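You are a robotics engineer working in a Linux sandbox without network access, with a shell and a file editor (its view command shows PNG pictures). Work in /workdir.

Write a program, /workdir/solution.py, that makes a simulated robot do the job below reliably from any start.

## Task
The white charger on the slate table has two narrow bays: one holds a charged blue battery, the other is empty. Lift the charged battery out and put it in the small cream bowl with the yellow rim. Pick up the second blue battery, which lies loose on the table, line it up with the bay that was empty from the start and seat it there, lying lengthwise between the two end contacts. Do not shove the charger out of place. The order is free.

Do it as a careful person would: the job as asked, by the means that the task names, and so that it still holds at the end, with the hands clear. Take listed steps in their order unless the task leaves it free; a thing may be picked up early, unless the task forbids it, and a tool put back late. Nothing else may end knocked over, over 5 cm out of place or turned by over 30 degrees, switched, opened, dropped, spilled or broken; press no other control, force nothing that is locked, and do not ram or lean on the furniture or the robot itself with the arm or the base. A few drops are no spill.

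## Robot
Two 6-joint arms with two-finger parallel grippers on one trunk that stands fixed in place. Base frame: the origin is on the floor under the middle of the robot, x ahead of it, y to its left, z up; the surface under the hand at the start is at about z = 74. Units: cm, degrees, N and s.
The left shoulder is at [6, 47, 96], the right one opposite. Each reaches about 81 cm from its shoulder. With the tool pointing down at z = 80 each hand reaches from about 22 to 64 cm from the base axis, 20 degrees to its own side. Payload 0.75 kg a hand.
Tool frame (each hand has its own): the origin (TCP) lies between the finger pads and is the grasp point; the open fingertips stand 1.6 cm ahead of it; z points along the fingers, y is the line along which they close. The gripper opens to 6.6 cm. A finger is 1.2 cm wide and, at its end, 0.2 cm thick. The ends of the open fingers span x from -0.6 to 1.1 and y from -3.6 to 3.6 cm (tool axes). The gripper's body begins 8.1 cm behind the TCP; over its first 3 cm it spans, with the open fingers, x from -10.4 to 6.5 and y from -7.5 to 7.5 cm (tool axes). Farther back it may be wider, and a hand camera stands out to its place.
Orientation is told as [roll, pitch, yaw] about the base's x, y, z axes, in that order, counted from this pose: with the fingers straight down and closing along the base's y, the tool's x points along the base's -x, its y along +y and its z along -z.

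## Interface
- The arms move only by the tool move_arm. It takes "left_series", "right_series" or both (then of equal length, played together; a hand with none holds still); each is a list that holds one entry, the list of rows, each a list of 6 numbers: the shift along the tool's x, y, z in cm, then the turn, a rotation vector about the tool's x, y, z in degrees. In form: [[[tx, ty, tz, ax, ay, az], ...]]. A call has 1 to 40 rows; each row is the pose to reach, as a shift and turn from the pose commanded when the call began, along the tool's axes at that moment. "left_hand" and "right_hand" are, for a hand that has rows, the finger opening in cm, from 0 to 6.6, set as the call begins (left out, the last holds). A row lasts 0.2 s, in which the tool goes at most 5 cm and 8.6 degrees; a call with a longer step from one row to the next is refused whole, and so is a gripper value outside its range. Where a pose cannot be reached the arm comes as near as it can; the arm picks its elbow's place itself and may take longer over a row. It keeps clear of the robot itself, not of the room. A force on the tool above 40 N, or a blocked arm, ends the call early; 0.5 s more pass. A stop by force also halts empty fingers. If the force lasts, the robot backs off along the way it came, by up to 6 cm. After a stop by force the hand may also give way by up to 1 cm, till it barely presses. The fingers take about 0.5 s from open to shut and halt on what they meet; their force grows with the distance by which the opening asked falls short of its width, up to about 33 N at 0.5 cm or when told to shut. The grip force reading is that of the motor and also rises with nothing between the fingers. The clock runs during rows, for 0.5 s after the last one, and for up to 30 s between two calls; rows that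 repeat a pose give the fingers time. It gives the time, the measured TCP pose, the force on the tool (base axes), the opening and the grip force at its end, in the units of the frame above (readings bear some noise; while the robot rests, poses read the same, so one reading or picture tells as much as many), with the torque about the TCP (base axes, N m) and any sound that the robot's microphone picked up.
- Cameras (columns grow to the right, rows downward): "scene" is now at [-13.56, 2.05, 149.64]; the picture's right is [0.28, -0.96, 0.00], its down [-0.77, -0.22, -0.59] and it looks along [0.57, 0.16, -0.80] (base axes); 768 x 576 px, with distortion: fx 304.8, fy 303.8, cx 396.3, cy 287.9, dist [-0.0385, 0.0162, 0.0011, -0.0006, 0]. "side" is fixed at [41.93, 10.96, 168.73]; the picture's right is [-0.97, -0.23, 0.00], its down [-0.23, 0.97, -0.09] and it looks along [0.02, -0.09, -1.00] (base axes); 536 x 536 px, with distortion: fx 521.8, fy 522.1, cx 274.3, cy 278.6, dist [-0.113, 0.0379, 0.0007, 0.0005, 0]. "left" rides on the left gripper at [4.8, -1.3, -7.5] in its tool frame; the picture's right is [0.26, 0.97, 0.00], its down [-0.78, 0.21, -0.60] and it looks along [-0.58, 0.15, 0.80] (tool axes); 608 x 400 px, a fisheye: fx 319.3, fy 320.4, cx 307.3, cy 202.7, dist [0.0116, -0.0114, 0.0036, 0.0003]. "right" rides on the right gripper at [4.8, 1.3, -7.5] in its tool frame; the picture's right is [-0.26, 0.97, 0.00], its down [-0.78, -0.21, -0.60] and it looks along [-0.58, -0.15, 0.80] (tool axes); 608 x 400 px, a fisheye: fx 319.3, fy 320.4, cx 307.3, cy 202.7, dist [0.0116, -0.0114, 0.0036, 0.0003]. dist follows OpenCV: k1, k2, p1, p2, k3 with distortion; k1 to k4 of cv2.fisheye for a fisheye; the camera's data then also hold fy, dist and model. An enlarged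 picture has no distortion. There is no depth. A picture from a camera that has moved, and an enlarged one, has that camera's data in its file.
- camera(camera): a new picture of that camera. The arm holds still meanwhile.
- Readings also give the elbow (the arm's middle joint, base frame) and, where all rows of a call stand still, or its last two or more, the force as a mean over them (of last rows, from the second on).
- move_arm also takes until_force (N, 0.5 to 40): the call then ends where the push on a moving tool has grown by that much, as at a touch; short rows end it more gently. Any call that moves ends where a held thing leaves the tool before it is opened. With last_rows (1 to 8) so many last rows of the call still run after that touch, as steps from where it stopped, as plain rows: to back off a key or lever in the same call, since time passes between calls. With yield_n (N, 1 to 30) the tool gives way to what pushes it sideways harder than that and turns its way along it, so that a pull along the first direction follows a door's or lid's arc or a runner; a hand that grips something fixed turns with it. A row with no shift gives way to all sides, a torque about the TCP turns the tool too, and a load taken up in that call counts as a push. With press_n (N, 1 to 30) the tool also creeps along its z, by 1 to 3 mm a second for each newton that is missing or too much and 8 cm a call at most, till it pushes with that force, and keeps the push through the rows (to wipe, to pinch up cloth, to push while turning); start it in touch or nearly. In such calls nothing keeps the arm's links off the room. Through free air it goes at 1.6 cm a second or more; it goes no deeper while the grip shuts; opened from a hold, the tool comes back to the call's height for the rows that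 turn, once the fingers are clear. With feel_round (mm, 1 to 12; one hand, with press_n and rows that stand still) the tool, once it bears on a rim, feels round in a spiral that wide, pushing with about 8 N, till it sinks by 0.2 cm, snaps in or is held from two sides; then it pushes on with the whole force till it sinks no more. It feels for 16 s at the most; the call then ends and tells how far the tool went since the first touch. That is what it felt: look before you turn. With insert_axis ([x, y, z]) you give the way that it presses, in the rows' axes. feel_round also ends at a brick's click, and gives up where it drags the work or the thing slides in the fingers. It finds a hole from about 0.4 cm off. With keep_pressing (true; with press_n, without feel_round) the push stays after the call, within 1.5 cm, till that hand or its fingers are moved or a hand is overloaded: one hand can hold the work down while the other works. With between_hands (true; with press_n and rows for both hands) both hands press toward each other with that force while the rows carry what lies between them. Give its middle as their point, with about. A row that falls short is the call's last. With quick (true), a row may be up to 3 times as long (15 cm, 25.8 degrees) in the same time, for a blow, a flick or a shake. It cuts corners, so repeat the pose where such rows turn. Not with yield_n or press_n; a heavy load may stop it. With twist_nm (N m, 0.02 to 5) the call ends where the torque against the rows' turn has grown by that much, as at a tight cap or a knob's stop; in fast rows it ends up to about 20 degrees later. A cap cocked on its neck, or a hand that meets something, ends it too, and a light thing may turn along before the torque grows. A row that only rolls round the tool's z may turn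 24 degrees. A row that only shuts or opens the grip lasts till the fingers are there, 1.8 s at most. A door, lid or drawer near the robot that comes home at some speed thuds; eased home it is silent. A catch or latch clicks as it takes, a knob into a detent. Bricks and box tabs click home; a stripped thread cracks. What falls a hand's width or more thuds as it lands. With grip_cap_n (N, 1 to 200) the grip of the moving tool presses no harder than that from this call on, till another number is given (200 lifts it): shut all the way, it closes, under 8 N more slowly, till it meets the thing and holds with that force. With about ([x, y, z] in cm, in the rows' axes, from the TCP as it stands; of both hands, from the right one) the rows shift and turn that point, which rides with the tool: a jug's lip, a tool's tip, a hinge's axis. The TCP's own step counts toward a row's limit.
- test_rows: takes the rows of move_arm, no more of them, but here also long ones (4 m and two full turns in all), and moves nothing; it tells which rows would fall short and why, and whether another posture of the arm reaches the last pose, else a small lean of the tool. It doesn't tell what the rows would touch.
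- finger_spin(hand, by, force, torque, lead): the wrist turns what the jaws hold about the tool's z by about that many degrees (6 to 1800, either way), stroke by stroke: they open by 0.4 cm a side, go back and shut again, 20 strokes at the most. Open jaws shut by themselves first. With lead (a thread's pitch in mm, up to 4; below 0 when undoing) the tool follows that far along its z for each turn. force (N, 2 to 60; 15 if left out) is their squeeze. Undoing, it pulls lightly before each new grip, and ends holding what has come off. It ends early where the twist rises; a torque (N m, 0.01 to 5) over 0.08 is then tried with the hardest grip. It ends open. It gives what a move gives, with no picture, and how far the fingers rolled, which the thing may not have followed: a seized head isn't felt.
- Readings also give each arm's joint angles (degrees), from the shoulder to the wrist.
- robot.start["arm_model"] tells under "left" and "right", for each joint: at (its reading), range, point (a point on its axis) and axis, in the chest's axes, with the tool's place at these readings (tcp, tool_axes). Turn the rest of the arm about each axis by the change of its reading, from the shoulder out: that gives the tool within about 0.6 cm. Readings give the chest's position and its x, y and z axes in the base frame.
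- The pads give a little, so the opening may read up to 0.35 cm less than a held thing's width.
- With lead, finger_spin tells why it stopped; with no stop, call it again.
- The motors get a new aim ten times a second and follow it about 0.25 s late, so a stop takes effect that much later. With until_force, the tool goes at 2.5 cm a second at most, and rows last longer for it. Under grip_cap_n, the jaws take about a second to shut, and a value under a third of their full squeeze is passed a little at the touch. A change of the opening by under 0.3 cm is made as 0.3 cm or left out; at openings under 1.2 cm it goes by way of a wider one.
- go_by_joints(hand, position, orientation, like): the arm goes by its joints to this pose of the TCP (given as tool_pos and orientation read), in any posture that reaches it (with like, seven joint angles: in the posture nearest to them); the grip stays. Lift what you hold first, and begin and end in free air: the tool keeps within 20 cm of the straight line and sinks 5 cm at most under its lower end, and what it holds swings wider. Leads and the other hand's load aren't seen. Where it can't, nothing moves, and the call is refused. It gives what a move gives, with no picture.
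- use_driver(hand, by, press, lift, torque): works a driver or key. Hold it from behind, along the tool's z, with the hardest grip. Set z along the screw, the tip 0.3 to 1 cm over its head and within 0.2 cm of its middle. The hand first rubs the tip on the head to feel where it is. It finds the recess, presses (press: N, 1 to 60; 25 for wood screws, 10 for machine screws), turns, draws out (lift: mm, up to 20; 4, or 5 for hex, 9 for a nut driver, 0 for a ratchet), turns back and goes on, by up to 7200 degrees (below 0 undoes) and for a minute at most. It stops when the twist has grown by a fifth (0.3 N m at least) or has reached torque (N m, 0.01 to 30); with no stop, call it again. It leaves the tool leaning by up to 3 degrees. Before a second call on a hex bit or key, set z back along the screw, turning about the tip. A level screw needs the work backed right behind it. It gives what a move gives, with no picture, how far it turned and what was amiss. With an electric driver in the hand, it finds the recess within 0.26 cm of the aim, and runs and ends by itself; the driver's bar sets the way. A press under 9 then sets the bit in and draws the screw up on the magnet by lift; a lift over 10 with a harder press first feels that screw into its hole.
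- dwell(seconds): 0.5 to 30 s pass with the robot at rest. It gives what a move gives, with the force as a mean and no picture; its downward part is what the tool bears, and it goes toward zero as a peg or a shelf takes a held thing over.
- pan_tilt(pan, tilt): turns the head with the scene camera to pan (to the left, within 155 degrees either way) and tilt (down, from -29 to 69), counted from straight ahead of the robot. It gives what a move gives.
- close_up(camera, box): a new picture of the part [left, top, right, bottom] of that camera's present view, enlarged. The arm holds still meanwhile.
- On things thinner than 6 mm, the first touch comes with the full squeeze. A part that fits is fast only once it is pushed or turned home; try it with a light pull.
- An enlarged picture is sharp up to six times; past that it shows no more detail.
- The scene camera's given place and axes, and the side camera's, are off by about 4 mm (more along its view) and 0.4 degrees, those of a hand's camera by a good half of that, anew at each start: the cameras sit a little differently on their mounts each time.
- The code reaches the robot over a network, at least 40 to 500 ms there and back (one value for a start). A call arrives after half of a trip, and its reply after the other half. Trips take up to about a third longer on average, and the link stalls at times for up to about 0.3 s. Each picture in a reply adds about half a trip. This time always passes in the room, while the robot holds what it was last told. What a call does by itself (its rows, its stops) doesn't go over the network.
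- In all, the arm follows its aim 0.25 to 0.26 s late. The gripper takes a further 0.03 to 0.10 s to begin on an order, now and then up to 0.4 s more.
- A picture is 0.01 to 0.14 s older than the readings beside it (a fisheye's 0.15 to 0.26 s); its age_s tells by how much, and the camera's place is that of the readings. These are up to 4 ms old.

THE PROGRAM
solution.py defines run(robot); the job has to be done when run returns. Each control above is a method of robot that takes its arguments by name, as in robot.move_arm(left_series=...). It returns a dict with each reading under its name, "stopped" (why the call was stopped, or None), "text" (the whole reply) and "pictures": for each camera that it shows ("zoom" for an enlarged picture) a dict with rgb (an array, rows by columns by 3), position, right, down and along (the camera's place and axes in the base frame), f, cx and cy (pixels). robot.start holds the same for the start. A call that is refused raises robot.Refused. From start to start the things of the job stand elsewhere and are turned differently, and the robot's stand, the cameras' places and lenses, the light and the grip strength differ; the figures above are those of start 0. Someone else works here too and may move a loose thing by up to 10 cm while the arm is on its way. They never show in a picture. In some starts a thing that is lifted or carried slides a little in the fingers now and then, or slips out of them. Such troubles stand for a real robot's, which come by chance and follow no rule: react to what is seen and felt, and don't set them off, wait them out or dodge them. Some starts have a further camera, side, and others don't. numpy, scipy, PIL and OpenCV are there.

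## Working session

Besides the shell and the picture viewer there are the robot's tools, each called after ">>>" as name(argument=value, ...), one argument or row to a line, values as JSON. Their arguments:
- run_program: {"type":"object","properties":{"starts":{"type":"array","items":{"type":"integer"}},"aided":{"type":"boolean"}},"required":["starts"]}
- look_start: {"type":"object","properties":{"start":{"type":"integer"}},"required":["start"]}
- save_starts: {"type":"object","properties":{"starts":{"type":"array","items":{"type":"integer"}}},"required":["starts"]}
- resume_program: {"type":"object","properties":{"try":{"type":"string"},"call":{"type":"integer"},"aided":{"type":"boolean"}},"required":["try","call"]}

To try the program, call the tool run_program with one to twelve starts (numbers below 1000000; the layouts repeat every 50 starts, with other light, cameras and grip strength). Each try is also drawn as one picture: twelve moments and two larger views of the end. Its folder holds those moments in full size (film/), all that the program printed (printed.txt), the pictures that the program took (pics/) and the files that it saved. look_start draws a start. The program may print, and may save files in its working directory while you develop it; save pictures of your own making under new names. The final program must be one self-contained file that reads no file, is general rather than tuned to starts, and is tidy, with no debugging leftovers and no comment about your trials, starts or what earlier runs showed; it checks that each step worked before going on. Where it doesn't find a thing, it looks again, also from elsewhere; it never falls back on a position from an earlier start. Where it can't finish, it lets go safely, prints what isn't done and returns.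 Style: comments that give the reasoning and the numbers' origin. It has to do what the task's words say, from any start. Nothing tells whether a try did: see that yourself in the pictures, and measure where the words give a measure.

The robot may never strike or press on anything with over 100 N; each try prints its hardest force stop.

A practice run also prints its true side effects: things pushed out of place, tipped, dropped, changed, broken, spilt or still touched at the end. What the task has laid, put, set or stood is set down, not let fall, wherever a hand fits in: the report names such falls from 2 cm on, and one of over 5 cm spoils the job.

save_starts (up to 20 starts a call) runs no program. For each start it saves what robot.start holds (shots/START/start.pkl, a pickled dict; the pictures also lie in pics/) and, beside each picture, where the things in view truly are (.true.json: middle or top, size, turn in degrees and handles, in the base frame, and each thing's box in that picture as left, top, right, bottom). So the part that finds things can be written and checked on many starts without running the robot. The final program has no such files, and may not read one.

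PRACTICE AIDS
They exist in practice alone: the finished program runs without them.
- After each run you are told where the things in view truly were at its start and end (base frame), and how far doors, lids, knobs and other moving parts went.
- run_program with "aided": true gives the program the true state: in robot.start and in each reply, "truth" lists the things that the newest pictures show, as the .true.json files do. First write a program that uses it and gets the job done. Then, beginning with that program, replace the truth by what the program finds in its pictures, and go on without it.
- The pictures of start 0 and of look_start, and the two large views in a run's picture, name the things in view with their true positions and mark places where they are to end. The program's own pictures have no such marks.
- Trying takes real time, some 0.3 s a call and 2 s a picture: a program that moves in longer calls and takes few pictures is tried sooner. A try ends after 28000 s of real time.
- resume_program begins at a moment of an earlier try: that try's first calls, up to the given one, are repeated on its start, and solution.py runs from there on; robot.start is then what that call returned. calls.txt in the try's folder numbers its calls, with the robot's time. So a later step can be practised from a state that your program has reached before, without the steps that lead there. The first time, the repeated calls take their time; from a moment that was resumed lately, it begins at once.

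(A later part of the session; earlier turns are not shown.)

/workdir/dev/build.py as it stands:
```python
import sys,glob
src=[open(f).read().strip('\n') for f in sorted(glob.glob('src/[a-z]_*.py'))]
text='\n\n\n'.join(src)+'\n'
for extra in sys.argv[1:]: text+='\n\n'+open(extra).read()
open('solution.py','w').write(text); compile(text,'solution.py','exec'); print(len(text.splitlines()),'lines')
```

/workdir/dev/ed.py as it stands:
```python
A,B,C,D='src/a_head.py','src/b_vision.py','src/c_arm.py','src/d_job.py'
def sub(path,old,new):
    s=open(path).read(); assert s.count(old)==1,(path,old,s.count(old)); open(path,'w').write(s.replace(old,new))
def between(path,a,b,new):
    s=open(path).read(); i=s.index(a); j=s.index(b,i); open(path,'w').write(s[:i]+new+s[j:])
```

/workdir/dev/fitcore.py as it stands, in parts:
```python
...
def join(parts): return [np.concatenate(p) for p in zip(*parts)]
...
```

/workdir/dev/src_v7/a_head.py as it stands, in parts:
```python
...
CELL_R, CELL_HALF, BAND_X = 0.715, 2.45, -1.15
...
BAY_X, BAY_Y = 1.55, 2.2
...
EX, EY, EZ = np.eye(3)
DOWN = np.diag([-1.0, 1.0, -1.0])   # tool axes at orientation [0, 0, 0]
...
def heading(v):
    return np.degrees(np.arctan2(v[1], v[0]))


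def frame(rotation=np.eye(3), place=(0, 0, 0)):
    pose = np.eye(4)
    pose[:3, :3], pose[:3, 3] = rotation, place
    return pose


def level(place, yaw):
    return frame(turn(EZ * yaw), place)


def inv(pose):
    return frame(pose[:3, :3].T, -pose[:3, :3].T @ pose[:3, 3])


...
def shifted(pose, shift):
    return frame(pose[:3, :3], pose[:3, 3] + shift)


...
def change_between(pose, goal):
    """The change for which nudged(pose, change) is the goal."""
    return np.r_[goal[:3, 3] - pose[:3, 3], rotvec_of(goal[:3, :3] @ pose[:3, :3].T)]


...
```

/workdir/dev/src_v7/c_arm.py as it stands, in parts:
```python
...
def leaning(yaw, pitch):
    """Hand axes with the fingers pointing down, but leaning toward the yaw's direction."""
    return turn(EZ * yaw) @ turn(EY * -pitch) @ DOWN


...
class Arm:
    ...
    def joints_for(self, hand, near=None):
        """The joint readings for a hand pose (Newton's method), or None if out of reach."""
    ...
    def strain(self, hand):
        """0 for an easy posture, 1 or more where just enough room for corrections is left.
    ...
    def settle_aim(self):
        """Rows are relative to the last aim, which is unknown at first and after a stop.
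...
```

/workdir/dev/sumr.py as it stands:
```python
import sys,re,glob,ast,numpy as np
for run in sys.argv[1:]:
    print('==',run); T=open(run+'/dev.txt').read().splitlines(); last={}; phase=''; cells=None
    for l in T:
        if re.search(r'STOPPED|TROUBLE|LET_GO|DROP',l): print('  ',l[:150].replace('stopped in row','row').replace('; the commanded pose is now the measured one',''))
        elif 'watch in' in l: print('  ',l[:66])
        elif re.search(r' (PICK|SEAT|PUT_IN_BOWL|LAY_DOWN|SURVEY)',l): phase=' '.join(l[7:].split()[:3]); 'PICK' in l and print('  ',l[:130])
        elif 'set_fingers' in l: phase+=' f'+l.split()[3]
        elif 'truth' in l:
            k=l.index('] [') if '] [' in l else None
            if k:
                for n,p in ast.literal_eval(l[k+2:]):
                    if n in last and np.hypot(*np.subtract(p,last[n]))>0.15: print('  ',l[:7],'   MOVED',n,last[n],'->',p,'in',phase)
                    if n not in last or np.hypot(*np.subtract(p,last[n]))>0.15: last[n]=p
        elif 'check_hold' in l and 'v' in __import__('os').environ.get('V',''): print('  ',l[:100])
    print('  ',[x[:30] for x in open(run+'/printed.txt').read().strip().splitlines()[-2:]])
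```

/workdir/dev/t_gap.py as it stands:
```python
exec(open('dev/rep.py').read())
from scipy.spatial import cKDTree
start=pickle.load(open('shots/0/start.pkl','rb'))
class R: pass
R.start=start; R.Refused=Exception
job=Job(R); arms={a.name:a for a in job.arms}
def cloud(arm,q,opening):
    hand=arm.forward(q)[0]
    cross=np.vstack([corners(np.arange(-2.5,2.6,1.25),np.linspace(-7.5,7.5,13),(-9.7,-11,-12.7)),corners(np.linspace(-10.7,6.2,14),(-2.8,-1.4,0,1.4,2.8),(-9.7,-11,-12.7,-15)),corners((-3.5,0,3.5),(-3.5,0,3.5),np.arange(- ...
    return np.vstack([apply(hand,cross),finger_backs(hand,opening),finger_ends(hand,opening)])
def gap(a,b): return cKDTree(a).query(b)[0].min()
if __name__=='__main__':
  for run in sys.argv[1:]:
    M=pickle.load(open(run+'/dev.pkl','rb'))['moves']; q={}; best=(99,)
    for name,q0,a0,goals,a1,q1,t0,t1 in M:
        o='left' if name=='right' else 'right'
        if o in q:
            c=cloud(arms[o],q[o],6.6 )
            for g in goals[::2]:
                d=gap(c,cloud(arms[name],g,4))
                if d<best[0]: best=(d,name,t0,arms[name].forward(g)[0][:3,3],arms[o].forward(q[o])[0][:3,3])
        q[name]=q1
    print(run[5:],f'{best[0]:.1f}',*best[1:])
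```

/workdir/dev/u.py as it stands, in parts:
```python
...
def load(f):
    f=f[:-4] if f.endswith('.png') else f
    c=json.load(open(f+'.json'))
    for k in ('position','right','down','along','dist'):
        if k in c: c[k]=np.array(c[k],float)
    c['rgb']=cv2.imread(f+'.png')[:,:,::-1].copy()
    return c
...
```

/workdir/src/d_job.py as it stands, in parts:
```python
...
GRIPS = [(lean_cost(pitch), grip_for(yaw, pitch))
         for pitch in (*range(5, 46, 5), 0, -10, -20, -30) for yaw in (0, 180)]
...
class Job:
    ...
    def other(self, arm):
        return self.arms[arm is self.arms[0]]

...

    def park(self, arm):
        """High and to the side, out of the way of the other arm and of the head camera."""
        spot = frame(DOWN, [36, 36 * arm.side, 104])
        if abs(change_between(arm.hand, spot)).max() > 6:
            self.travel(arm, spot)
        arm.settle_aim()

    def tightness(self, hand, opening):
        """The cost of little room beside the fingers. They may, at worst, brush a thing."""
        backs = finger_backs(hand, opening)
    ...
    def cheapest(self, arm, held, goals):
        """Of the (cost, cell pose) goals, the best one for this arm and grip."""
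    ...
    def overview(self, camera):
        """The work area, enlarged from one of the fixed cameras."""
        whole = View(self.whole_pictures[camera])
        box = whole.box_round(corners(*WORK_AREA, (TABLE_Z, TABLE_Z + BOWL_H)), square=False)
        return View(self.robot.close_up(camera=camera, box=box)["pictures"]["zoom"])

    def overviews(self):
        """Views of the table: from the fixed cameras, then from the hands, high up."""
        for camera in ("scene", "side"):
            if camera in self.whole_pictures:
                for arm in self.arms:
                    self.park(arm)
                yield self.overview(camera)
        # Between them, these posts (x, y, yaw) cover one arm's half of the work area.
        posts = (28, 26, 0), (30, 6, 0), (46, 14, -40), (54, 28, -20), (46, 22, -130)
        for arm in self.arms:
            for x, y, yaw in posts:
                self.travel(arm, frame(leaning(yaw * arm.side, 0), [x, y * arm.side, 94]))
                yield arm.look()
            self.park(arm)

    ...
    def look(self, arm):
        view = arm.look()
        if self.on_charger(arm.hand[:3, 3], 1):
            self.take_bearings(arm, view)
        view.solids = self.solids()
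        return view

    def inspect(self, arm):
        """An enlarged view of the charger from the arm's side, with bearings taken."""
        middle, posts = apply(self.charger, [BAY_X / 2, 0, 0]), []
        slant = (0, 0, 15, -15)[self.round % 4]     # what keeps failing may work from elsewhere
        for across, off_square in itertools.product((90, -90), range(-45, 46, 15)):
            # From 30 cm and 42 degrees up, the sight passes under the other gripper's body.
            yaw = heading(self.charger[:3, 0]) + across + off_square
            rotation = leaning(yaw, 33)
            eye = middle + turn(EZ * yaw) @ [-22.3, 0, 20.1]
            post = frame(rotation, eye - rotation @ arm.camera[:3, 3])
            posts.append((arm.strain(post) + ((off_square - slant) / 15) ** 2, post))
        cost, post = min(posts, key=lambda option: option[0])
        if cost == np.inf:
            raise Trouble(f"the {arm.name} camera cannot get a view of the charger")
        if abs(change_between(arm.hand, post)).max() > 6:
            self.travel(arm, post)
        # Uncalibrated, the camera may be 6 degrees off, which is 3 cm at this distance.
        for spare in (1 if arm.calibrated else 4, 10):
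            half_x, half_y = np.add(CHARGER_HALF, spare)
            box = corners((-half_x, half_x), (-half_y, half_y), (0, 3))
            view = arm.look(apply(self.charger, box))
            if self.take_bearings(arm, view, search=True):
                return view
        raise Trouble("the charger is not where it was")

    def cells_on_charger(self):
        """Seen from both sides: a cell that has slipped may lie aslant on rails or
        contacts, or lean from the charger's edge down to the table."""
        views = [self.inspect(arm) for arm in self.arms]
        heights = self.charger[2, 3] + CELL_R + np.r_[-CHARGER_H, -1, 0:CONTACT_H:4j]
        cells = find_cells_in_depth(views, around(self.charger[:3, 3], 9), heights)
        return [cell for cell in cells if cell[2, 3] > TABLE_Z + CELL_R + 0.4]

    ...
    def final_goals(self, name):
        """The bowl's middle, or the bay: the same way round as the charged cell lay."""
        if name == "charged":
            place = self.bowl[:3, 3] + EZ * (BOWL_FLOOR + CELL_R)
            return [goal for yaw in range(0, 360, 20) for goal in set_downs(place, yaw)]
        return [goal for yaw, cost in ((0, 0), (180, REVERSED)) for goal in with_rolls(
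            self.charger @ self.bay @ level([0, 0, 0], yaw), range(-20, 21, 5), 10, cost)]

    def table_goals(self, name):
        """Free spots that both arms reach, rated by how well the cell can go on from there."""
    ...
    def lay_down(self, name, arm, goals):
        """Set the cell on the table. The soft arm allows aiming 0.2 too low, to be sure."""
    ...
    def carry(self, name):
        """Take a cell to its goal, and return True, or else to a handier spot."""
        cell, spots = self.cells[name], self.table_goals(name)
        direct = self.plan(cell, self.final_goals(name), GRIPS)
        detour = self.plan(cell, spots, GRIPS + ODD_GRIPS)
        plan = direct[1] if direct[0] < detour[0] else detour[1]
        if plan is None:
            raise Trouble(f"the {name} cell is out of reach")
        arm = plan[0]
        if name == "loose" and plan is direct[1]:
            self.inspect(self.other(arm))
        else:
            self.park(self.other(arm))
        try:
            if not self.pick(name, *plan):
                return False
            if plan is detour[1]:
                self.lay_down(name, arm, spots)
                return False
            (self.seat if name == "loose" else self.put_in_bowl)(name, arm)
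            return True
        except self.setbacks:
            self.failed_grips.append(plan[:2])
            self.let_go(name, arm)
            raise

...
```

```bash
cd /workdir; cp -r src dev/src_v8; cat > /tmp/e.py <<'E'
exec(open('dev/ed.py').read())
sub(D,'''    def park(self, arm):
        """High and to the side, out of the way of the other arm and of the head camera."""
        spot = frame(DOWN, [36, 36 * arm.side, 104])
        if abs(change_between(arm.hand, spot)).max() > 6:
            self.travel(arm, spot)
        arm.settle_aim()
''','''    def park(self, *arms):
        """High and to the side, out of the way of the other arm and of the head camera.
        To keep the arms apart, one is always parked while the other gets about; they
        only meet at the charger, each from its own side."""
        for arm in arms:
            spot = frame(DOWN, [36, 36 * arm.side, 104])
            if abs(change_between(arm.hand, spot)).max() > 6:
                self.travel(arm, spot)
            arm.settle_aim()
''')
sub(D,'''                for arm in self.arms:
                    self.park(arm)
                yield self.overview(camera)
''','''                self.park(*self.arms)
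                yield self.overview(camera)
''')
sub(D,'''        for arm in self.arms:
            for x, y, yaw in posts:
                self.travel(arm, frame(leaning(yaw * arm.side, 0), [x, y * arm.side, 94]))
                yield arm.look()
            self.park(arm)
''','''        for arm, (x, y, yaw) in itertools.product(self.arms, posts):
            self.park(self.other(arm))
            self.travel(arm, frame(leaning(yaw * arm.side, 0), [x, y * arm.side, 94]))
            yield arm.look()
''')
sub(D,'''            # From 30 cm and 42 degrees up, the sight passes under the other gripper's body.
''','''            # From 42 degrees up, the sight passes under the other gripper's body, and
            # from 34 cm away, the fingers stay some 6 cm clear of it.
''')
sub(D,'''[-22.3, 0, 20.1]''','''[-25.3, 0, 22.8]''')
sub(D,'''which is 3 cm at this distance.
        for spare in (1 if arm.calibrated else 4, 10):''','''which is 3.5 cm at this distance.
        for spare in (1 if arm.calibrated else 4.5, 10):''')
sub(D,'''        views = [self.inspect(arm) for arm in self.arms]
''','''        self.park(*self.arms)
        views = [self.inspect(arm) for arm in self.arms]
''')
sub(D,'''        if name == "loose" and plan is direct[1]:
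            self.inspect(self.other(arm))
        else:
            self.park(self.other(arm))
''','''        self.park(self.other(arm))
''')
sub(D,'''                arm.settle_aim()
                self.lay_down(name, arm, self.table_goals(name))
''','''                arm.settle_aim()
                self.park(self.other(arm))
                self.lay_down(name, arm, self.table_goals(name))
''')
E
python3 /tmp/e.py; cat > /tmp/g.py <<'E'
import sys; sys.argv=['x']
exec(open('dev/t_gap.py').read().replace("__name__=='__main__'","False"))
class Stop(Exception): pass
posts={}
def travel(arm,goal,*a): posts['p']=goal; raise Stop
job.travel=travel; job.bowl=level([40,30,74],0); job.bay=level([BAY_X,BAY_Y,CELL_R],0)
worst=[]
for xc,yc,yaw in itertools.product((44.65,49.65,54.65),(5,0,-5,-10),(0,)):
    job.charger=level([xc,yc,76],yaw); out=[]
    for w in job.arms:
        h=job.other(w); hands=[]
        for c,g in GRIPS:
            cost,cell=job.cheapest(h,g,job.final_goals('loose'))
            if cost+c<15: hands+=[shifted(cell,EZ*z)@inv(g) for z in (0,2.7,4.7)]
        qs=[q for q in (h.joints_for(x) for x in hands) if q is not None]
        for job.round in (0,2,3):
            try: job.inspect(w)
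            except Stop: pass
            except Trouble: out.append('none'); continue
            p=posts['p']; c=cloud(w,w.joints_for(p),6.6)
            d=min([gap(c,cloud(h,q,2.2)) for q in qs],default=99)
            out.append(f"{w.name[0]}{job.round} yaw{heading(p[:3,2]):4.0f} s{w.strain(p):.1f} gap{d:4.1f}")
    print(xc,yc,' | '.join(out))
E
python3 /tmp/g.py
```

```text
44.65 5 l0 yaw -90 s0.0 gap 9.3 | l2 yaw -75 s0.0 gap 8.1 | l3 yaw-105 s0.0 gap10.5 | r0 yaw  90 s0.0 gap10.9 | r2 yaw 105 s0.9 gap11.0 | r3 yaw  75 s0.0 gap10.0
44.65 0 l0 yaw -90 s0.0 gap 7.6 | l2 yaw -75 s0.0 gap 6.4 | l3 yaw-105 s0.0 gap 8.7 | r0 yaw  90 s0.0 gap10.9 | r2 yaw 105 s0.0 gap11.6 | r3 yaw  75 s0.0 gap10.0
44.65 -5 l0 yaw -90 s0.0 gap 6.5 | l2 yaw -75 s0.0 gap 5.6 | l3 yaw-105 s0.8 gap 7.1 | r0 yaw  90 s0.0 gap12.1 | r2 yaw 105 s0.0 gap13.1 | r3 yaw  75 s0.0 gap10.8
44.65 -10 l0 yaw -90 s0.0 gap 6.5 | l2 yaw -75 s0.0 gap 5.6 | l3 yaw -90 s0.0 gap 6.5 | r0 yaw  90 s0.0 gap13.7 | r2 yaw 105 s0.0 gap14.8 | r3 yaw  75 s0.0 gap12.4
49.65 5 l0 yaw -90 s0.0 gap99.0 | l2 yaw -75 s0.0 gap99.0 | l3 yaw -90 s0.0 gap99.0 | r0 yaw  90 s0.0 gap10.9 | r2 yaw  90 s0.0 gap10.9 | r3 yaw  75 s0.0 gap10.0
49.65 0 l0 yaw -90 s0.0 gap 8.5 | l2 yaw -75 s0.0 gap 7.3 | l3 yaw -90 s0.0 gap 8.5 | r0 yaw  90 s0.0 gap11.4 | r2 yaw  90 s0.0 gap11.4 | r3 yaw  75 s0.0 gap10.0
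49.65 -5 l0 yaw -90 s0.0 gap 7.1 | l2 yaw -75 s0.0 gap 5.6 | l3 yaw -90 s0.0 gap 7.1 | r0 yaw  90 s0.0 gap12.9 | r2 yaw  90 s0.0 gap12.9 | r3 yaw  75 s0.0 gap11.7
49.65 -10 l0 yaw -90 s0.8 gap 6.5 | l2 yaw -75 s0.0 gap 5.6 | l3 yaw -90 s0.8 gap 6.5 | r0 yaw  90 s0.0 gap99.0 | r2 yaw 105 s0.7 gap99.0 | r3 yaw  75 s0.0 gap99.0
54.65 5 l0 yaw -90 s0.1 gap99.0 | l2 yaw -75 s0.0 gap99.0 | l3 yaw -90 s0.1 gap99.0 | r0 yaw  75 s0.0 gap10.0 | r2 yaw  75 s0.0 gap10.0 | r3 yaw  75 s0.0 gap10.0
54.65 0 l0 yaw -90 s0.8 gap10.1 | l2 yaw -75 s0.0 gap 8.8 | l3 yaw -90 s0.8 gap10.1 | r0 yaw  90 s0.8 gap12.8 | r2 yaw  90 s0.8 gap12.8 | r3 yaw  75 s0.0 gap11.7
54.65 -5 l0 yaw -75 s0.0 gap 6.4 | l2 yaw -75 s0.0 gap 6.4 | l3 yaw -75 s0.0 gap 6.4 | r0 yaw  90 s0.1 gap14.4 | r2 yaw  90 s0.1 gap14.4 | r3 yaw  75 s0.0 gap13.0
54.65 -10 l0 yaw -75 s0.1 gap 5.6 | l2 yaw -75 s0.1 gap 5.6 | l3 yaw -75 s0.1 gap 5.6 | r0 yaw  90 s0.0 gap99.0 | r2 yaw  90 s0.0 gap99.0 | r3 yaw  75 s0.0 gap99.0
```

```bash
cd /workdir; python3 dev/build.py dev/trace.py
```

```text
1635 lines
```

>>> run_program(
  starts=[4038,106,113,116,101,112,105,104,110,6049,102,10083],
  aided=true,
)

```text
start 4038: the program ran to its end; ended at 199 s after 78 calls; force stops 0; side effects: none; picture: runs/027_start4038/film.png
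truly, at the start (base frame, cm): rechargeable cell middle [51.2, -12.1, 76.7], turned -90.0 degrees; small mixing bowl middle [34.8, 4.9, 76.8], turned 6.0 degrees; rechargeable cell middle [40.7, -30.7, 74.7], turned 146.0 degrees; left charger bay top [51.2, -7.8, 76.0], turned -90.0 degrees; cell charger middle [49.6, -10.0, 75.6], turned -90.0 degrees; cell charger cord middle [62.6, -8.5, 77.2]
truly, at the end (base frame, cm): rechargeable cell middle [34.5, 4.7, 75.2], turned -31.0 degrees; small mixing bowl middle [34.8, 4.9, 76.8], turned 6.0 degrees; rechargeable cell middle [51.1, -7.6, 76.7], turned -90.0 degrees; left charger bay top [51.2, -7.8, 76.0], turned -90.0 degrees; cell charger middle [49.7, -10.0, 75.6], turned -90.0 degrees
Done: the loose cell seated in the empty bay.
Done: the charged cell in the bowl.

start 106: the program ran to its end; ended at 272 s after 124 calls; force stops 0; side effects: none; picture: runs/027_start106/film.png
truly, at the start (base frame, cm): rechargeable cell middle [51.2, -12.1, 76.7], turned -90.0 degrees; small mixing bowl middle [44.3, 14.9, 76.8], turned -89.0 degrees; rechargeable cell middle [58.3, -26.9, 74.7], turned 90.0 degrees; left charger bay top [51.2, -7.8, 76.0], turned -90.0 degrees; cell charger middle [49.6, -10.0, 75.6], turned -90.0 degrees; cell charger cord middle [62.6, -8.5, 77.2]; cell charger plug middle [73.0, -10.0, 76.1], turned -90.0 degrees
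truly, at the end (base frame, cm): rechargeable cell middle [44.7, 15.1, 75.2], turned 131.0 degrees; small mixing bowl middle [44.3, 14.9, 76.8], turned -89.0 degrees; rechargeable cell middle [51.2, -7.8, 76.7], turned -89.0 degrees; left charger bay top [51.2, -7.8, 76.0], turned -90.0 degrees; cell charger middle [49.6, -10.0, 75.6], turned -90.0 degrees
Done: the loose cell seated in the empty bay.
Done: the charged cell in the bowl.

start 113: the program ran to its end; ended at 233 s after 99 calls; force stops 0; side effects: none; picture: runs/027_start113/film.png
truly, at the start (base frame, cm): rechargeable cell middle [46.2, -7.1, 76.7], turned -90.0 degrees; small mixing bowl middle [34.1, 10.8, 76.8], turned -104.0 degrees; rechargeable cell middle [34.4, -23.7, 74.7], turned 127.0 degrees; left charger bay top [46.2, -2.8, 76.0], turned -90.0 degrees; cell charger middle [44.6, -5.0, 75.6], turned -90.0 degrees; cell charger cord middle [57.6, -3.4, 77.2]; cell charger plug middle [68.0, -5.0, 76.1], turned -90.0 degrees
truly, at the end (base frame, cm): rechargeable cell middle [33.7, 10.6, 75.2], turned -29.0 degrees; small mixing bowl middle [34.1, 10.8, 76.8], turned -104.0 degrees; rechargeable cell middle [46.2, -2.9, 76.7], turned -90.0 degrees; left charger bay top [46.2, -2.8, 76.0], turned -90.0 degrees; cell charger middle [44.7, -5.0, 75.6], turned -90.0 degrees
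Done: the loose cell seated in the empty bay.
Done: the charged cell in the bowl.

start 116: the program ran to its end; ended at 211 s after 96 calls; force stops 0; side effects: none; picture: runs/027_start116/film.png
truly, at the start (base frame, cm): rechargeable cell middle [46.2, -12.1, 76.7], turned -90.0 degrees; small mixing bowl middle [45.2, 13.8, 76.8], turned 155.0 degrees; rechargeable cell middle [51.3, -18.8, 74.7], turned -28.0 degrees; left charger bay top [46.2, -7.8, 76.0], turned -90.0 degrees; cell charger middle [44.6, -10.0, 75.6], turned -90.0 degrees; cell charger cord middle [57.6, -8.4, 77.2]; cell charger plug middle [68.0, -10.0, 76.1], turned -90.0 degrees
truly, at the end (base frame, cm): rechargeable cell middle [45.1, 13.7, 75.2], turned -90.0 degrees; small mixing bowl middle [45.2, 13.8, 76.8], turned 155.0 degrees; rechargeable cell middle [46.2, -7.8, 76.7], turned -89.0 degrees; left charger bay top [46.2, -7.8, 76.0], turned -90.0 degrees; cell charger middle [44.7, -10.0, 75.6], turned -90.0 degrees; cell charger cord middle [57.6, -8.4, 77.2]
Done: the loose cell seated in the empty bay.
Done: the charged cell in the bowl.

start 101: the program ran to its end; ended at 223 s after 100 calls; force stops 0; side effects: none; picture: runs/027_start101/film.png
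truly, at the start (base frame, cm): rechargeable cell middle [46.2, -7.1, 76.7], turned -90.0 degrees; small mixing bowl middle [35.8, 13.7, 76.8], turned 170.0 degrees; rechargeable cell middle [39.6, -27.8, 74.7], turned 141.0 degrees; left charger bay top [46.2, -2.8, 76.0], turned -90.0 degrees; cell charger middle [44.6, -5.0, 75.6], turned -90.0 degrees; cell charger cord middle [57.6, -3.4, 77.2]; cell charger plug middle [68.0, -5.0, 76.1], turned -90.0 degrees
truly, at the end (base frame, cm): rechargeable cell middle [35.6, 13.9, 75.2], turned -89.0 degrees; small mixing bowl middle [35.8, 13.7, 76.8], turned 170.0 degrees; rechargeable cell middle [46.4, -2.9, 76.7], turned -89.0 degrees; left charger bay top [46.2, -2.8, 76.0], turned -90.0 degrees; cell charger middle [44.7, -5.0, 75.6], turned -90.0 degrees
Done: the loose cell seated in the empty bay.
Done: the charged cell in the bowl.

start 112: the program ran to its end; ended at 214 s after 99 calls; force stops 0; side effects: none; picture: runs/027_start112/film.png
truly, at the start (base frame, cm): rechargeable cell middle [46.3, -12.1, 76.7], turned -90.0 degrees; small mixing bowl middle [48.6, 10.9, 76.8], turned 96.0 degrees; rechargeable cell middle [53.4, -31.4, 74.7], turned 176.0 degrees; left charger bay top [46.2, -7.8, 76.0], turned -90.0 degrees; cell charger middle [44.7, -10.0, 75.6], turned -90.0 degrees; cell charger cord middle [57.6, -8.4, 77.2]; cell charger plug middle [68.0, -10.0, 76.1], turned -90.0 degrees
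truly, at the end (base frame, cm): rechargeable cell middle [48.3, 10.9, 75.2], turned -130.0 degrees; small mixing bowl middle [48.6, 10.9, 76.8], turned 96.0 degrees; rechargeable cell middle [46.0, -7.7, 76.7], turned -90.0 degrees; left charger bay top [46.2, -7.7, 76.0], turned -90.0 degrees; cell charger middle [44.6, -9.9, 75.6], turned -90.0 degrees
Done: the loose cell seated in the empty bay.
Done: the charged cell in the bowl.

start 105: the program ran to its end; ended at 218 s after 103 calls; force stops 0; side effects: none; picture: runs/027_start105/film.png
truly, at the start (base frame, cm): rechargeable cell middle [46.2, -7.1, 76.7], turned -90.0 degrees; small mixing bowl middle [48.7, 11.8, 76.8], turned -3.0 degrees; rechargeable cell middle [25.6, -19.7, 74.7], turned -150.0 degrees; left charger bay top [46.2, -2.8, 76.0], turned -90.0 degrees; cell charger middle [44.6, -5.0, 75.6], turned -90.0 degrees; cell charger cord middle [57.6, -3.4, 77.2]; cell charger plug middle [68.0, -5.0, 76.1], turned -90.0 degrees
truly, at the end (base frame, cm): rechargeable cell middle [48.5, 12.0, 75.2], turned -130.0 degrees; small mixing bowl middle [48.7, 11.8, 76.8], turned -3.0 degrees; rechargeable cell middle [46.2, -3.0, 76.7], turned -90.0 degrees; left charger bay top [46.2, -2.8, 76.0], turned -90.0 degrees; cell charger middle [44.7, -5.0, 75.6], turned -90.0 degrees
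Done: the loose cell seated in the empty bay.
Done: the charged cell in the bowl.

start 104: the program ran to its end; ended at 271 s after 120 calls; force stops 0; side effects: none; picture: runs/027_start104/film.png
truly, at the start (base frame, cm): rechargeable cell middle [51.3, -2.1, 76.7], turned -90.0 degrees; small mixing bowl middle [34.0, 24.3, 76.8], turned 107.0 degrees; rechargeable cell middle [42.3, -23.8, 74.7], turned -95.0 degrees; left charger bay top [51.2, 2.2, 76.0], turned -90.0 degrees; cell charger middle [49.7, 0.0, 75.6], turned -90.0 degrees; cell charger cord middle [62.6, 1.6, 77.2]; cell charger plug middle [73.0, 0.0, 76.1], turned -90.0 degrees
truly, at the end (base frame, cm): rechargeable cell middle [33.7, 24.4, 75.2], turned -109.0 degrees; small mixing bowl middle [34.0, 24.3, 76.8], turned 107.0 degrees; rechargeable cell middle [51.3, 2.2, 76.7], turned -89.0 degrees; left charger bay top [51.2, 2.2, 76.0], turned -90.0 degrees
Done: the loose cell seated in the empty bay.
Done: the charged cell in the bowl.

start 110: the program ran to its end; ended at 222 s after 99 calls; force stops 0; side effects: none; picture: runs/027_start110/film.png
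truly, at the start (base frame, cm): rechargeable cell middle [51.3, -7.1, 76.7], turned -90.0 degrees; small mixing bowl middle [38.9, 15.7, 76.8], turned -23.0 degrees; rechargeable cell middle [38.1, -32.6, 74.7], turned 46.0 degrees; left charger bay top [51.2, -2.8, 76.0], turned -90.0 degrees; cell charger middle [49.7, -5.0, 75.6], turned -90.0 degrees; cell charger cord middle [62.6, -3.4, 77.2]
truly, at the end (base frame, cm): rechargeable cell middle [38.7, 15.7, 75.2], turned -90.0 degrees; small mixing bowl middle [38.9, 15.7, 76.8], turned -23.0 degrees; rechargeable cell middle [51.0, -2.6, 76.7], turned -90.0 degrees; left charger bay top [51.2, -2.7, 76.0], turned -90.0 degrees
Done: the loose cell seated in the empty bay.
Done: the charged cell in the bowl.

start 6049: the program ran to its end; ended at 279 s after 121 calls; force stops 0; side effects: none; picture: runs/027_start6049/film.png
truly, at the start (base frame, cm): rechargeable cell middle [56.3, 2.9, 76.7], turned -90.0 degrees; small mixing bowl middle [36.3, 24.1, 76.8], turned -33.0 degrees; rechargeable cell middle [42.1, -9.9, 74.7], turned -38.0 degrees; left charger bay top [56.2, 7.2, 76.0], turned -90.0 degrees; cell charger middle [54.7, 5.0, 75.6], turned -90.0 degrees; cell charger cord middle [67.6, 6.6, 77.2]
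truly, at the end (base frame, cm): rechargeable cell middle [36.3, 24.2, 75.2], turned -69.0 degrees; small mixing bowl middle [36.3, 24.1, 76.8], turned -33.0 degrees; rechargeable cell middle [56.2, 7.2, 76.7], turned -90.0 degrees; left charger bay top [56.2, 7.2, 76.0], turned -90.0 degrees; tray middle [56.0, -75.5, 104.2], turned 0.0 degrees
Done: the loose cell seated in the empty bay.
Done: the charged cell in the bowl.

start 102: the program ran to its end; ended at 224 s after 99 calls; force stops 0; side effects: none; picture: runs/027_start102/film.png
truly, at the start (base frame, cm): rechargeable cell middle [56.2, -7.1, 76.7], turned -90.0 degrees; small mixing bowl middle [37.5, 9.5, 76.8], turned 78.0 degrees; rechargeable cell middle [57.7, -15.2, 74.7], turned -26.0 degrees; left charger bay top [56.2, -2.8, 76.0], turned -90.0 degrees; cell charger middle [54.6, -5.0, 75.6], turned -90.0 degrees
truly, at the end (base frame, cm): rechargeable cell middle [39.2, 4.7, 75.2], turned -90.0 degrees; small mixing bowl middle [39.4, 4.7, 76.8], turned 77.0 degrees; rechargeable cell middle [56.1, -3.1, 76.7], turned -91.0 degrees; left charger bay top [56.2, -3.2, 76.0], turned -91.0 degrees
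Done: the loose cell seated in the empty bay.
Done: the charged cell in the bowl.

start 10083: the program ran to its end; ended at 274 s after 110 calls; force stops 0; side effects: none; picture: runs/027_start10083/film.png
truly, at the start (base frame, cm): rechargeable cell middle [46.2, -7.1, 76.7], turned -90.0 degrees; small mixing bowl middle [40.1, 21.4, 76.8], turned -45.0 degrees; rechargeable cell middle [31.6, -24.1, 74.7], turned 125.0 degrees; left charger bay top [46.2, -2.8, 76.0], turned -90.0 degrees; cell charger middle [44.6, -5.0, 75.6], turned -90.0 degrees; cell charger cord middle [57.6, -3.4, 77.2]; cell charger plug middle [68.0, -5.0, 76.1], turned -90.0 degrees
truly, at the end (base frame, cm): rechargeable cell middle [40.0, 21.2, 75.2], turned -30.0 degrees; small mixing bowl middle [40.1, 21.4, 76.8], turned -45.0 degrees; rechargeable cell middle [46.0, -2.8, 76.7], turned -89.0 degrees; left charger bay top [46.2, -2.8, 76.0], turned -90.0 degrees; cell charger middle [44.7, -5.0, 75.6], turned -90.0 degrees
Done: the loose cell seated in the empty bay.
Done: the charged cell in the bowl.
```

```bash
cd /workdir; python3 dev/t_gap.py runs/027_* | sort -k2 -n; python3 dev/sumr.py runs/027_* | grep -v "Done" | cut -c1-130; grep -h "fit#.* charger" runs/027_*/dev.txt | awk '{split($4,a,"/"); r=a[1]/a[2]; if (r>0.4 && r<0.72) print}' | grep -v "h-\?1[78]" | cut -c1-120 | head -20
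```

```text
027_start10083 5.7 right 226.6 [45.96 -1.71 79.31] [ 46.69  11.31  93.74]
027_start112 5.9 left 178.7 [ 46.77   6.01  93.66] [46.14 -8.27 80.65]
027_start4038 6.5 left 160.7 [ 51.36   6.35  93.32] [51.28 -7.53 81.30]
027_start106 7.0 left 236.9 [ 51.58   6.83  93.53] [50.87 -7.46 81.18]
027_start116 7.0 left 176.2 [ 46.93   6.09  94.01] [45.82 -7.66 81.45]
027_start113 7.1 left 195.8 [ 46.63  11.50  93.14] [46.19 -3.31 81.27]
027_start101 7.4 left 186.4 [ 47.09  11.74  93.97] [45.97 -2.03 81.23]
027_start102 7.5 right 186.7 [55.87 -2.08 81.08] [ 52.58  11.15  94.04]
027_start110 8.3 left 186.4 [ 51.83  11.65  93.47] [51.05 -3.08 81.34]
027_start105 8.8 left 181.5 [ 46.72  11.74  93.45] [46.24 -2.70 81.53]
027_start6049 11.5 left 245.3 [ 56.34   7.67  81.53] [ 52.52 -11.62  94.06]
027_start104 13.2 left 235.2 [ 51.69   2.93  81.25] [ 51.29 -16.82  92.66]
== runs/027_start10083
     34.0 PICK charged right [-0.98  0.00  0.17] pitch 10 roll 0 at [45.43 -6.00 76.62] h0.4 t-0.2
     81.0 PICK charged left [-1.00  0.00  0.09] pitch 5 roll 0 at [ 30.12   0.36  74.40] h-0.3 t0.0
    162.7 PICK loose right [-0.94  0.00  0.34] pitch 20 roll 10 at [ 30.61 -23.31  74.72] h-148.0 t0.0
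    226.6   watch in bay frame [ 0.03  0.07  2.36] h0.2 t-3.1 held [ 
    229.6   watch in bay frame [ 0.22  0.26  2.27] h-0.9 t0.6 held [ 
    232.5   watch in bay frame [-0.14 -0.26  0.17] h0.1 t-0.1 held [-
== runs/027_start101
     33.6 PICK charged right [-0.98  0.00  0.17] pitch 10 roll 0 at [46.69 -7.59 76.63] h-0.1 t-0.2
     82.5 PICK charged left [-1.00  0.00  0.09] pitch 5 roll 0 at [29.97 -0.07 74.70] h0.0 t0.0
    127.6 PICK loose right [-0.97  0.00  0.26] pitch 15 roll -5 at [ 39.76 -28.58  74.72] h-124.0 t0.0
    167.5   watch in bay frame [-0.06 -0.07  2.76] h-1.2 t-0.6 held [
    178.3   watch in bay frame [ 0.25  0.20  2.06] h0.7 t0.7 held [ 0
    181.2   watch in bay frame [-0.10 -0.11  0.53] h0.6 t-0.5 held [ 
== runs/027_start102
     33.9 PICK charged right [-0.87  0.00  0.50] pitch 30 roll 0 at [56.55 -6.96 76.62] h0.0 t-0.1
     86.5 PICK charged left [-1.00  0.00  0.09] pitch 5 roll 0 at [29.97 -2.04 74.58] h-0.7 t0.0
     94.1     MOVED bowl [37.5, 9.5] -> [39.4, 4.7] in PICK charged left f2.23
    129.8 PICK loose right [-0.87  0.00  0.50] pitch 30 roll 0 at [ 57.97 -14.85  74.72] h64.0 t0.0
    179.9   watch in bay frame [-0.19 -0.04  2.72] h0.6 t-1.1 held [ 
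    182.6   watch in bay frame [ 0.23  0.11  2.01] h-0.4 t1.4 held [ 
    185.1   watch in bay frame [-0.12 -0.12  0.52] h-0.2 t0.5 held [ 
    206.8     MOVED rger [54.6, -5.0] -> [54.6, -5.4] in SURVEY
== runs/027_start104
     32.5 PICK charged right [-0.87  0.00  0.50] pitch 30 roll 2 at [51.25 -2.21 76.61] h0.1 t-0.2
     84.6 PICK charged left [-1.00  0.00  0.09] pitch 5 roll 0 at [29.81 -0.10 74.45] h-1.6 t0.0
    148.4 PICK loose right [-0.98  0.00  0.17] pitch 10 roll 0 at [ 42.28 -23.90  74.72] h-4.0 t0.0
    189.9 PICK loose left [-0.87  0.00  0.50] pitch 30 roll 0 at [ 29.92   0.04  74.45] h-0.2 t0.0
    224.8   watch in bay frame [-0.36 -0.25  2.38] h0.5 t0.2 held [ 0
    227.5   watch in bay frame [ 0.17 -0.22  2.11] h1.1 t0.9 held [ 0
    230.1   watch in bay frame [-0.10  0.02  0.27] h1.9 t0.9 held [ 0
== runs/027_start105
     32.5 PICK charged right [-0.98  0.00  0.17] pitch 10 roll 0 at [46.66 -6.75 76.62] h0.3 t-0.2
     78.5 PICK charged left [-1.00  0.00  0.09] pitch 5 roll 0 at [ 30.01   0.26  74.49] h-0.2 t0.0
    124.7 PICK loose right [-1.00  0.00  0.09] pitch 5 roll -15 at [ 25.81 -19.67  74.72] h-60.0 t0.0
    167.8   watch in bay frame [-0.06 -0.12  2.88] h-0.5 t-0.6 held [
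    173.7   watch in bay frame [ 0.28  0.14  2.08] h0.3 t0.8 held [ 0
    176.4   watch in bay frame [-0.10 -0.21  0.52] h0.5 t-0.4 held [ 
== runs/027_start106
     31.6 PICK charged right [-0.98  0.00  0.17] pitch 10 roll 0 at [ 50.67 -11.99  76.61] h0.0 t-0.2
     77.2 PICK charged left [-1.00  0.00  0.09] pitch 5 roll 0 at [ 30.00   0.08  74.74] h0.3 t0.0
     84.0 PICK charged left [ 0.94 -0.00 -0.34] pitch 20 roll 5 at [26.48 -5.03 74.59] h63.5 t-0.0
    136.4 PICK loose right [ 0.98 -0.00 -0.17] pitch 10 roll 0 at [ 57.26 -26.81  74.72] h-172.0 t0.0
    174.9 PICK loose right [-0.94  0.00  0.34] pitch 20 roll 0 at [ 30.15   0.02  74.61] h150.0 t-0.0
    225.7   watch in bay frame [ 0.02  0.12  2.67] h-0.7 t-0.9 held [
    229.3   watch in bay frame [ 0.29  0.32  2.22] h-0.0 t1.3 held [-
    231.8   watch in bay frame [ 0.04  0.04  0.79] h0.1 t0.2 held [-0
== runs/027_start110
     32.0 PICK charged right [-0.94  0.00  0.34] pitch 20 roll 0 at [51.70 -7.17 76.61] h0.7 t-0.1
     79.7 PICK charged left [-1.00  0.00  0.09] pitch 5 roll 0 at [29.93 -0.06 74.51] h-0.6 t0.0
    124.3 PICK loose right [-0.87  0.00  0.50] pitch 30 roll 5 at [ 37.95 -32.35  74.72] h144.0 t0.0
    176.0   watch in bay frame [-0.20  0.17  2.75] h0.0 t1.9 held [ 0
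    178.5   watch in bay frame [ 0.22  0.31  2.27] h0.2 t-1.3 held [ 
    181.2   watch in bay frame [-0.13 -0.09  0.56] h-0.5 t-2.5 held [
== runs/027_start112
     31.6 PICK charged right [-0.98  0.00  0.17] pitch 10 roll 0 at [ 46.25 -12.19  76.61] h0.1 t-0.0
     77.7 PICK charged left [-1.00  0.00  0.09] pitch 5 roll 0 at [29.94 -0.07 74.49] h0.2 t0.0
    123.8 PICK loose right [-0.98  0.00  0.17] pitch 10 roll 0 at [ 53.26 -31.51  74.72] h-92.0 t0.0
    166.9   watch in bay frame [-0.15  0.09  2.52] h-0.9 t-0.9 held [
    169.2   watch in bay frame [ 0.32  0.36  2.04] h-0.1 t1.3 held [-
    171.1   watch in bay frame [ 0.23  0.27  2.03] h-0.1 t0.7 held [ 
    173.8   watch in bay frame [-0.18 -0.18 -0.02] h-0.4 t0.2 held [ 
== runs/027_start113
     37.0 PICK charged right [-0.94  0.00  0.34] pitch 20 roll 0 at [46.37 -6.92 76.63] h0.4 t-0.3
     84.8 PICK loose right [ 1.00 -0.00  0.00] pitch 0 roll 0 at [ 34.48 -23.61  74.72] h-140.0 t0.0
    127.8 PICK loose right [-0.91  0.00  0.42] pitch 25 roll 0 at [30.08 -2.16 74.33] h119.6 t-0.0
    183.0   watch in bay frame [-0.19  0.15  2.71] h-0.5 t-0.6 held [
    187.4   watch in bay frame [ 0.23  0.34  2.30] h-0.3 t1.5 held [ 
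    190.4   watch in bay frame [-0.05  0.00  0.77] h0.6 t1.0 held [ 0
== runs/027_start116
     32.9 PICK charged right [-0.98  0.00  0.17] pitch 10 roll 0 at [ 46.14 -12.17  76.62] h-0.1 t-0.2
     80.4 PICK charged left [-1.00  0.00  0.09] pitch 5 roll 0 at [ 30.06   0.24  74.73] h-0.2 t0.0
    124.8 PICK loose right [-0.98  0.00  0.17] pitch 10 roll 0 at [ 51.12 -18.74  74.72] h64.0 t0.0
    166.2   watch in bay frame [-0.09 -0.07  2.74] h-1.4 t-0.1 held [
    168.8   watch in bay frame [ 0.17  0.18  1.70] h-0.0 t2.1 held [-
    171.2   watch in bay frame [-0.02 -0.01  0.75] h1.2 t-0.1 held [-
== runs/027_start4038
     38.4 PICK charged right [-0.97  0.00  0.26] pitch 15 roll 0 at [ 51.57 -12.16  76.62] h0.3 t0.0
     86.0 PICK loose right [-0.94  0.00  0.34] pitch 20 roll -5 at [ 40.72 -30.71  74.72] h-124.0 t0.0
    138.3   watch in bay frame [-0.06 -0.05  2.68] h-1.2 t0.6 held [ 
    150.2   watch in bay frame [ 0.35  0.42  2.38] h-0.2 t0.2 held [ 
    154.0   watch in bay frame [ 0.01  0.04  0.55] h-0.3 t-1.0 held [
== runs/027_start6049
     31.4 PICK charged left [-0.77  0.00  0.64] pitch 40 roll -2 at [ 55.79   2.04  76.63] h0.3 t-0.2
     86.9 PICK charged left [ 1.00 -0.00 -0.09] pitch 5 roll 0 at [30.21 -0.03 74.45] h-150.5 t0.0
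    155.2 PICK loose right [-0.98  0.00  0.17] pitch 10 roll 0 at [ 41.60 -10.73  74.72] h48.0 t0.0
    198.5 PICK loose left [-0.87  0.00  0.50] pitch 30 roll 0 at [29.91 -0.26 74.40] h-0.9 t-0.0
    235.2   watch in bay frame [-0.13  0.02  2.97] h-0.0 t-0.8 held [
    237.9   watch in bay frame [ 0.24 -0.14  2.20] h0.2 t0.5 held [ 0
    240.5   watch in bay frame [-0.07  0.17  0.72] h0.8 t0.3 held [ 0
```

```bash
cd /workdir; grep -n -A62 " SEAT " runs/027_start102/dev.txt | grep -v "fit#" | cut -c1-210; python3 - <<'E'
import pickle,numpy as np
np.set_printoptions(precision=2,suppress=True,linewidth=200)
M=pickle.load(open('/workdir/runs/027_start102/dev.pkl','rb'))['moves']
for name,q0,a0,g,a1,q1,t0,t1 in M:
    if 179<t0<192: print(name,t0,t1,'\n q0',q0,'\n lag0',a0-q0,'\n goal',g[-1],len(g),'\n q1',q1,'\n lag1',a1-q1)
E
```

```text
197: 151.2 SEAT loose right
198- 155.6   travel right to [ 44.89 -14.86  76.73] err [ 0.21  0.14  0.33  0.47 -0.34 -0.17] q [ 35  32 107  41  19 -73] 
199- 169.7   travel right to [45.03 -2.54 79.12] err [ 0.02 -0.15  0.20 -0.06 -0.32 -0.04] q [ 56  41  85 -36  29  79] 
200- 174.7   travel right to [56.68 -2.55 79.12] err [-0.15 -0.10 -0.18 -0.32  0.35 -0.38] q [ 46  56  55 -20  39  54] 
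201- 179.9   travel left to [ 52.92  11.33  93.88] err [-0.06 -0.07 -0.03 -0.03 -0.10 -0.18] q [ 30  32  70  28  57 -58] 
202- 179.9       truth [([39.2, 4.7, 75.2], -90.0, 10), ([56.0, -2.8, 79.5], -90.0, 15)] [('bowl', [39.4, 4.7]), ('rger', [54.7, -5.0])]
204- 179.9   correct left by [-0.01 -0.03 -0.03  0.03 -0.07 -0.05] off [-0.09  0.09  0.03 -0.18 -0.07  1.11] shift [ 0.15 -0.06 -0.01] 
205- 179.9       truth [([39.2, 4.7, 75.2], -90.0, 10), ([56.0, -2.8, 79.5], -90.0, 15)] [('bowl', [39.4, 4.7]), ('rger', [54.7, -5.0])]
207- 179.9   correct right by [-0.02  0.02  0.05 -0.19 -0.30 -0.03] off [-0.67  0.05 -0.02  2.06  0.75  5.35] shift [ 0.61 -0.16  0.06] 
210- 179.9   check_hold held [-0.01 -0.02 -0.32] axis [-0.87  0.01  0.49] open 1.24 
212- 179.9   watch in bay frame [-0.19 -0.04  2.72] h0.6 t-1.1 held [ 0.05 -0.00 -0.47] [-0.86  0.01  0.51] 
213- 182.6   move right err [-0.01 -0.12 -0.21 -0.01  0.24 -0.18] 
214- 182.6       truth [([39.2, 4.7, 75.2], -90.0, 10), ([56.5, -2.7, 78.7], -91.0, 16)] [('bowl', [39.4, 4.7]), ('rger', [54.7, -5.0])]
216- 182.6   correct left by [ 0.03 -0.00  0.02 -0.08 -0.05 -0.01] off [-0.11  0.10  0.04 -0.09 -0.15  1.01] shift [ 0.14 -0.02 -0.02] 
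217- 182.6       truth [([39.2, 4.7, 75.2], -90.0, 10), ([56.5, -2.7, 78.7], -91.0, 16)] [('bowl', [39.4, 4.7]), ('rger', [54.7, -5.0])]
219- 182.6   correct right by [-0.01 -0.01  0.03 -0.15  0.02 -0.11] off [-0.65  0.02 -0.04  1.91  0.96  5.48] shift [ 0.62 -0.11  0.07] 
222- 182.6   check_hold held [-0.00 -0.02 -0.33] axis [-0.87  0.01  0.50] open 1.24 
224- 182.6   watch in bay frame [ 0.23  0.11  2.01] h-0.4 t1.4 held [ 0.04  0.00 -0.47] [-0.87  0.01  0.50] 
225- 185.1   inch right S err [-0.03 -0.12  0.00  0.06 -0.62 -0.51] dz -0.26 F [-18.00 -17.70   3.50] 
226- 185.1       truth [([39.2, 4.7, 75.2], -90.0, 10), ([56.1, -3.0, 77.2], -91.0, 16)] [('bowl', [39.4, 4.7]), ('rger', [54.7, -5.0])]
228- 185.1   correct left by [ 0.03  0.07  0.03  0.02  0.05  0.11] off [-0.14  0.07  0.03 -0.15 -0.10  1.15] shift [ 0.14  0.00 -0.01] 
229- 185.1       truth [([39.2, 4.7, 75.2], -90.0, 10), ([56.1, -3.0, 77.2], -91.0, 16)] [('bowl', [39.4, 4.7]), ('rger', [54.7, -5.0])]
231- 185.1   correct right by [ 0.01  0.05 -0.02 -0.29  0.10  0.02] off [-0.62  0.02 -0.05  1.84  1.26  5.43] shift [ 0.68  0.01  0.07] 
234- 185.1   check_hold held [-0.01 -0.01 -0.32] axis [-0.87  0.01  0.50] open 1.24 
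236- 185.1   watch in bay frame [-0.12 -0.12  0.52] h-0.2 t0.5 held [ 0.06  0.01 -0.50] [-0.87  0.02  0.49] 
237- 186.7   set_fingers right 2.23 -> 2.23 F 0.2 
238- 190.1   inch right SW err [-0.13 -0.09  0.32  0.18  0.10 -0.07] dz 0.32 F [ 6.90  7.50 -8.30] 
239- 190.1 SURVEY
240- 194.9   travel left to [  36.00   36.00  104.00] err [ 0.03 -0.09  0.03 -0.11  0.09  0.02] q [20 -7 99  0 88 19] 
241- 201.0   travel right to [ 36.00 -36.00 104.00] err [-0.20 -0.10 -0.11 -0.05  0.18 -0.11] q [ 21  -8 101  -2  87  15] 
242- 201.0       truth [([39.2, 4.7, 75.2], -90.0, 10), ([56.1, -3.1, 76.7], -91.0, 27)] [('bowl', [39.4, 4.7])]
251- 201.0     bowl#93 [ 39.50   4.75  74.00] h0.0 t0.0
252- 206.8   travel left to [ 53.05  10.96  93.88] err [ 0.07 -0.07 -0.04  0.01 -0.03 -0.26] q [ 30  33  68  28  58 -58] 
253- 206.8       truth [([39.2, 4.7, 75.2], -90.0, 10), ([56.1, -3.1, 76.7], -91.0, 27)] [('bowl', [39.4, 4.7]), ('rger', [54.6, -5.4])]
255- 206.8   correct left by [-0.02 -0.01  0.01  0.03  0.11  0.02] off [-0.13  0.05  0.01 -0.16  0.01  1.24] shift [ 0.19 -0.03  0.00] 
256- 212.8   travel right to [ 56.77 -22.31  93.44] err [ 0.04 -0.07 -0.17 -0.24 -0.03 -0.07] q [ 15  35  65  31  72 -88] 
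257- 212.8       truth [([39.2, 4.7, 75.2], -90.0, 10), ([56.1, -3.1, 76.7], -91.0, 27)] [('bowl', [39.4, 4.7]), ('rger', [54.6, -5.4])]
259- 212.8   correct right by [ 0.55  0.26  0.35  0.92 -0.48 -0.50] off [-0.78  0.07 -0.03  2.73  0.52  5.16] shift [ 0.64 -0.18  0.03] 
right 179.9 182.6 
 q0 [ 45.8  55.8  54.8 -19.7  39.5  54.5] 
 lag0 [-0.12 -0.63 -0.65  0.41 -0.24 -0.73] 
 goal [ 45.85  56.15  56.16 -22.12  35.69  57.7 ] 5 
 q1 [ 45.8  56.3  56.2 -22.   35.7  57.8] 
 lag1 [ 0.19 -0.66  0.01 -0.32 -0.26  0.12]
right 182.6 185.1 
 q0 [ 45.8  56.3  56.2 -22.   35.7  57.8] 
 lag0 [ 0.19 -0.66  0.01 -0.32 -0.26  0.12] 
 goal [ 45.8   57.35  56.2  -22.    35.7   57.8 ] 4 
 q1 [ 45.8  57.4  56.4 -21.9  35.6  58. ] 
 lag1 [ 0.   -0.54 -0.55 -0.1   0.08 -0.2 ]
right 186.7 190.1 
 q0 [ 45.9  57.5  56.3 -22.2  35.7  58.2] 
 lag0 [-0.1  -0.64 -0.45  0.2  -0.02 -0.4 ] 
 goal [ 45.9   53.36  56.3  -20.18  39.8   55.67] 12 
 q1 [ 45.9  52.8  56.6 -20.2  39.8  55.9] 
 lag1 [ 0.   -2.89 -0.65  0.2   0.16 -0.43]
left 190.1 194.9 
 q0 [ 29.5  31.8  69.9  27.9  56.8 -58.1] 
 lag0 [ 0.04 -0.48 -0.5   0.15 -0.07 -0.05] 
 goal [20.16 -7.3  98.9   0.16 88.45 18.84] 19 
 q1 [20.2 -7.2 98.8  0.3 88.5 18.9] 
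 lag1 [-0.19 -1.87  0.15 -0.34  0.15  0.16]
```

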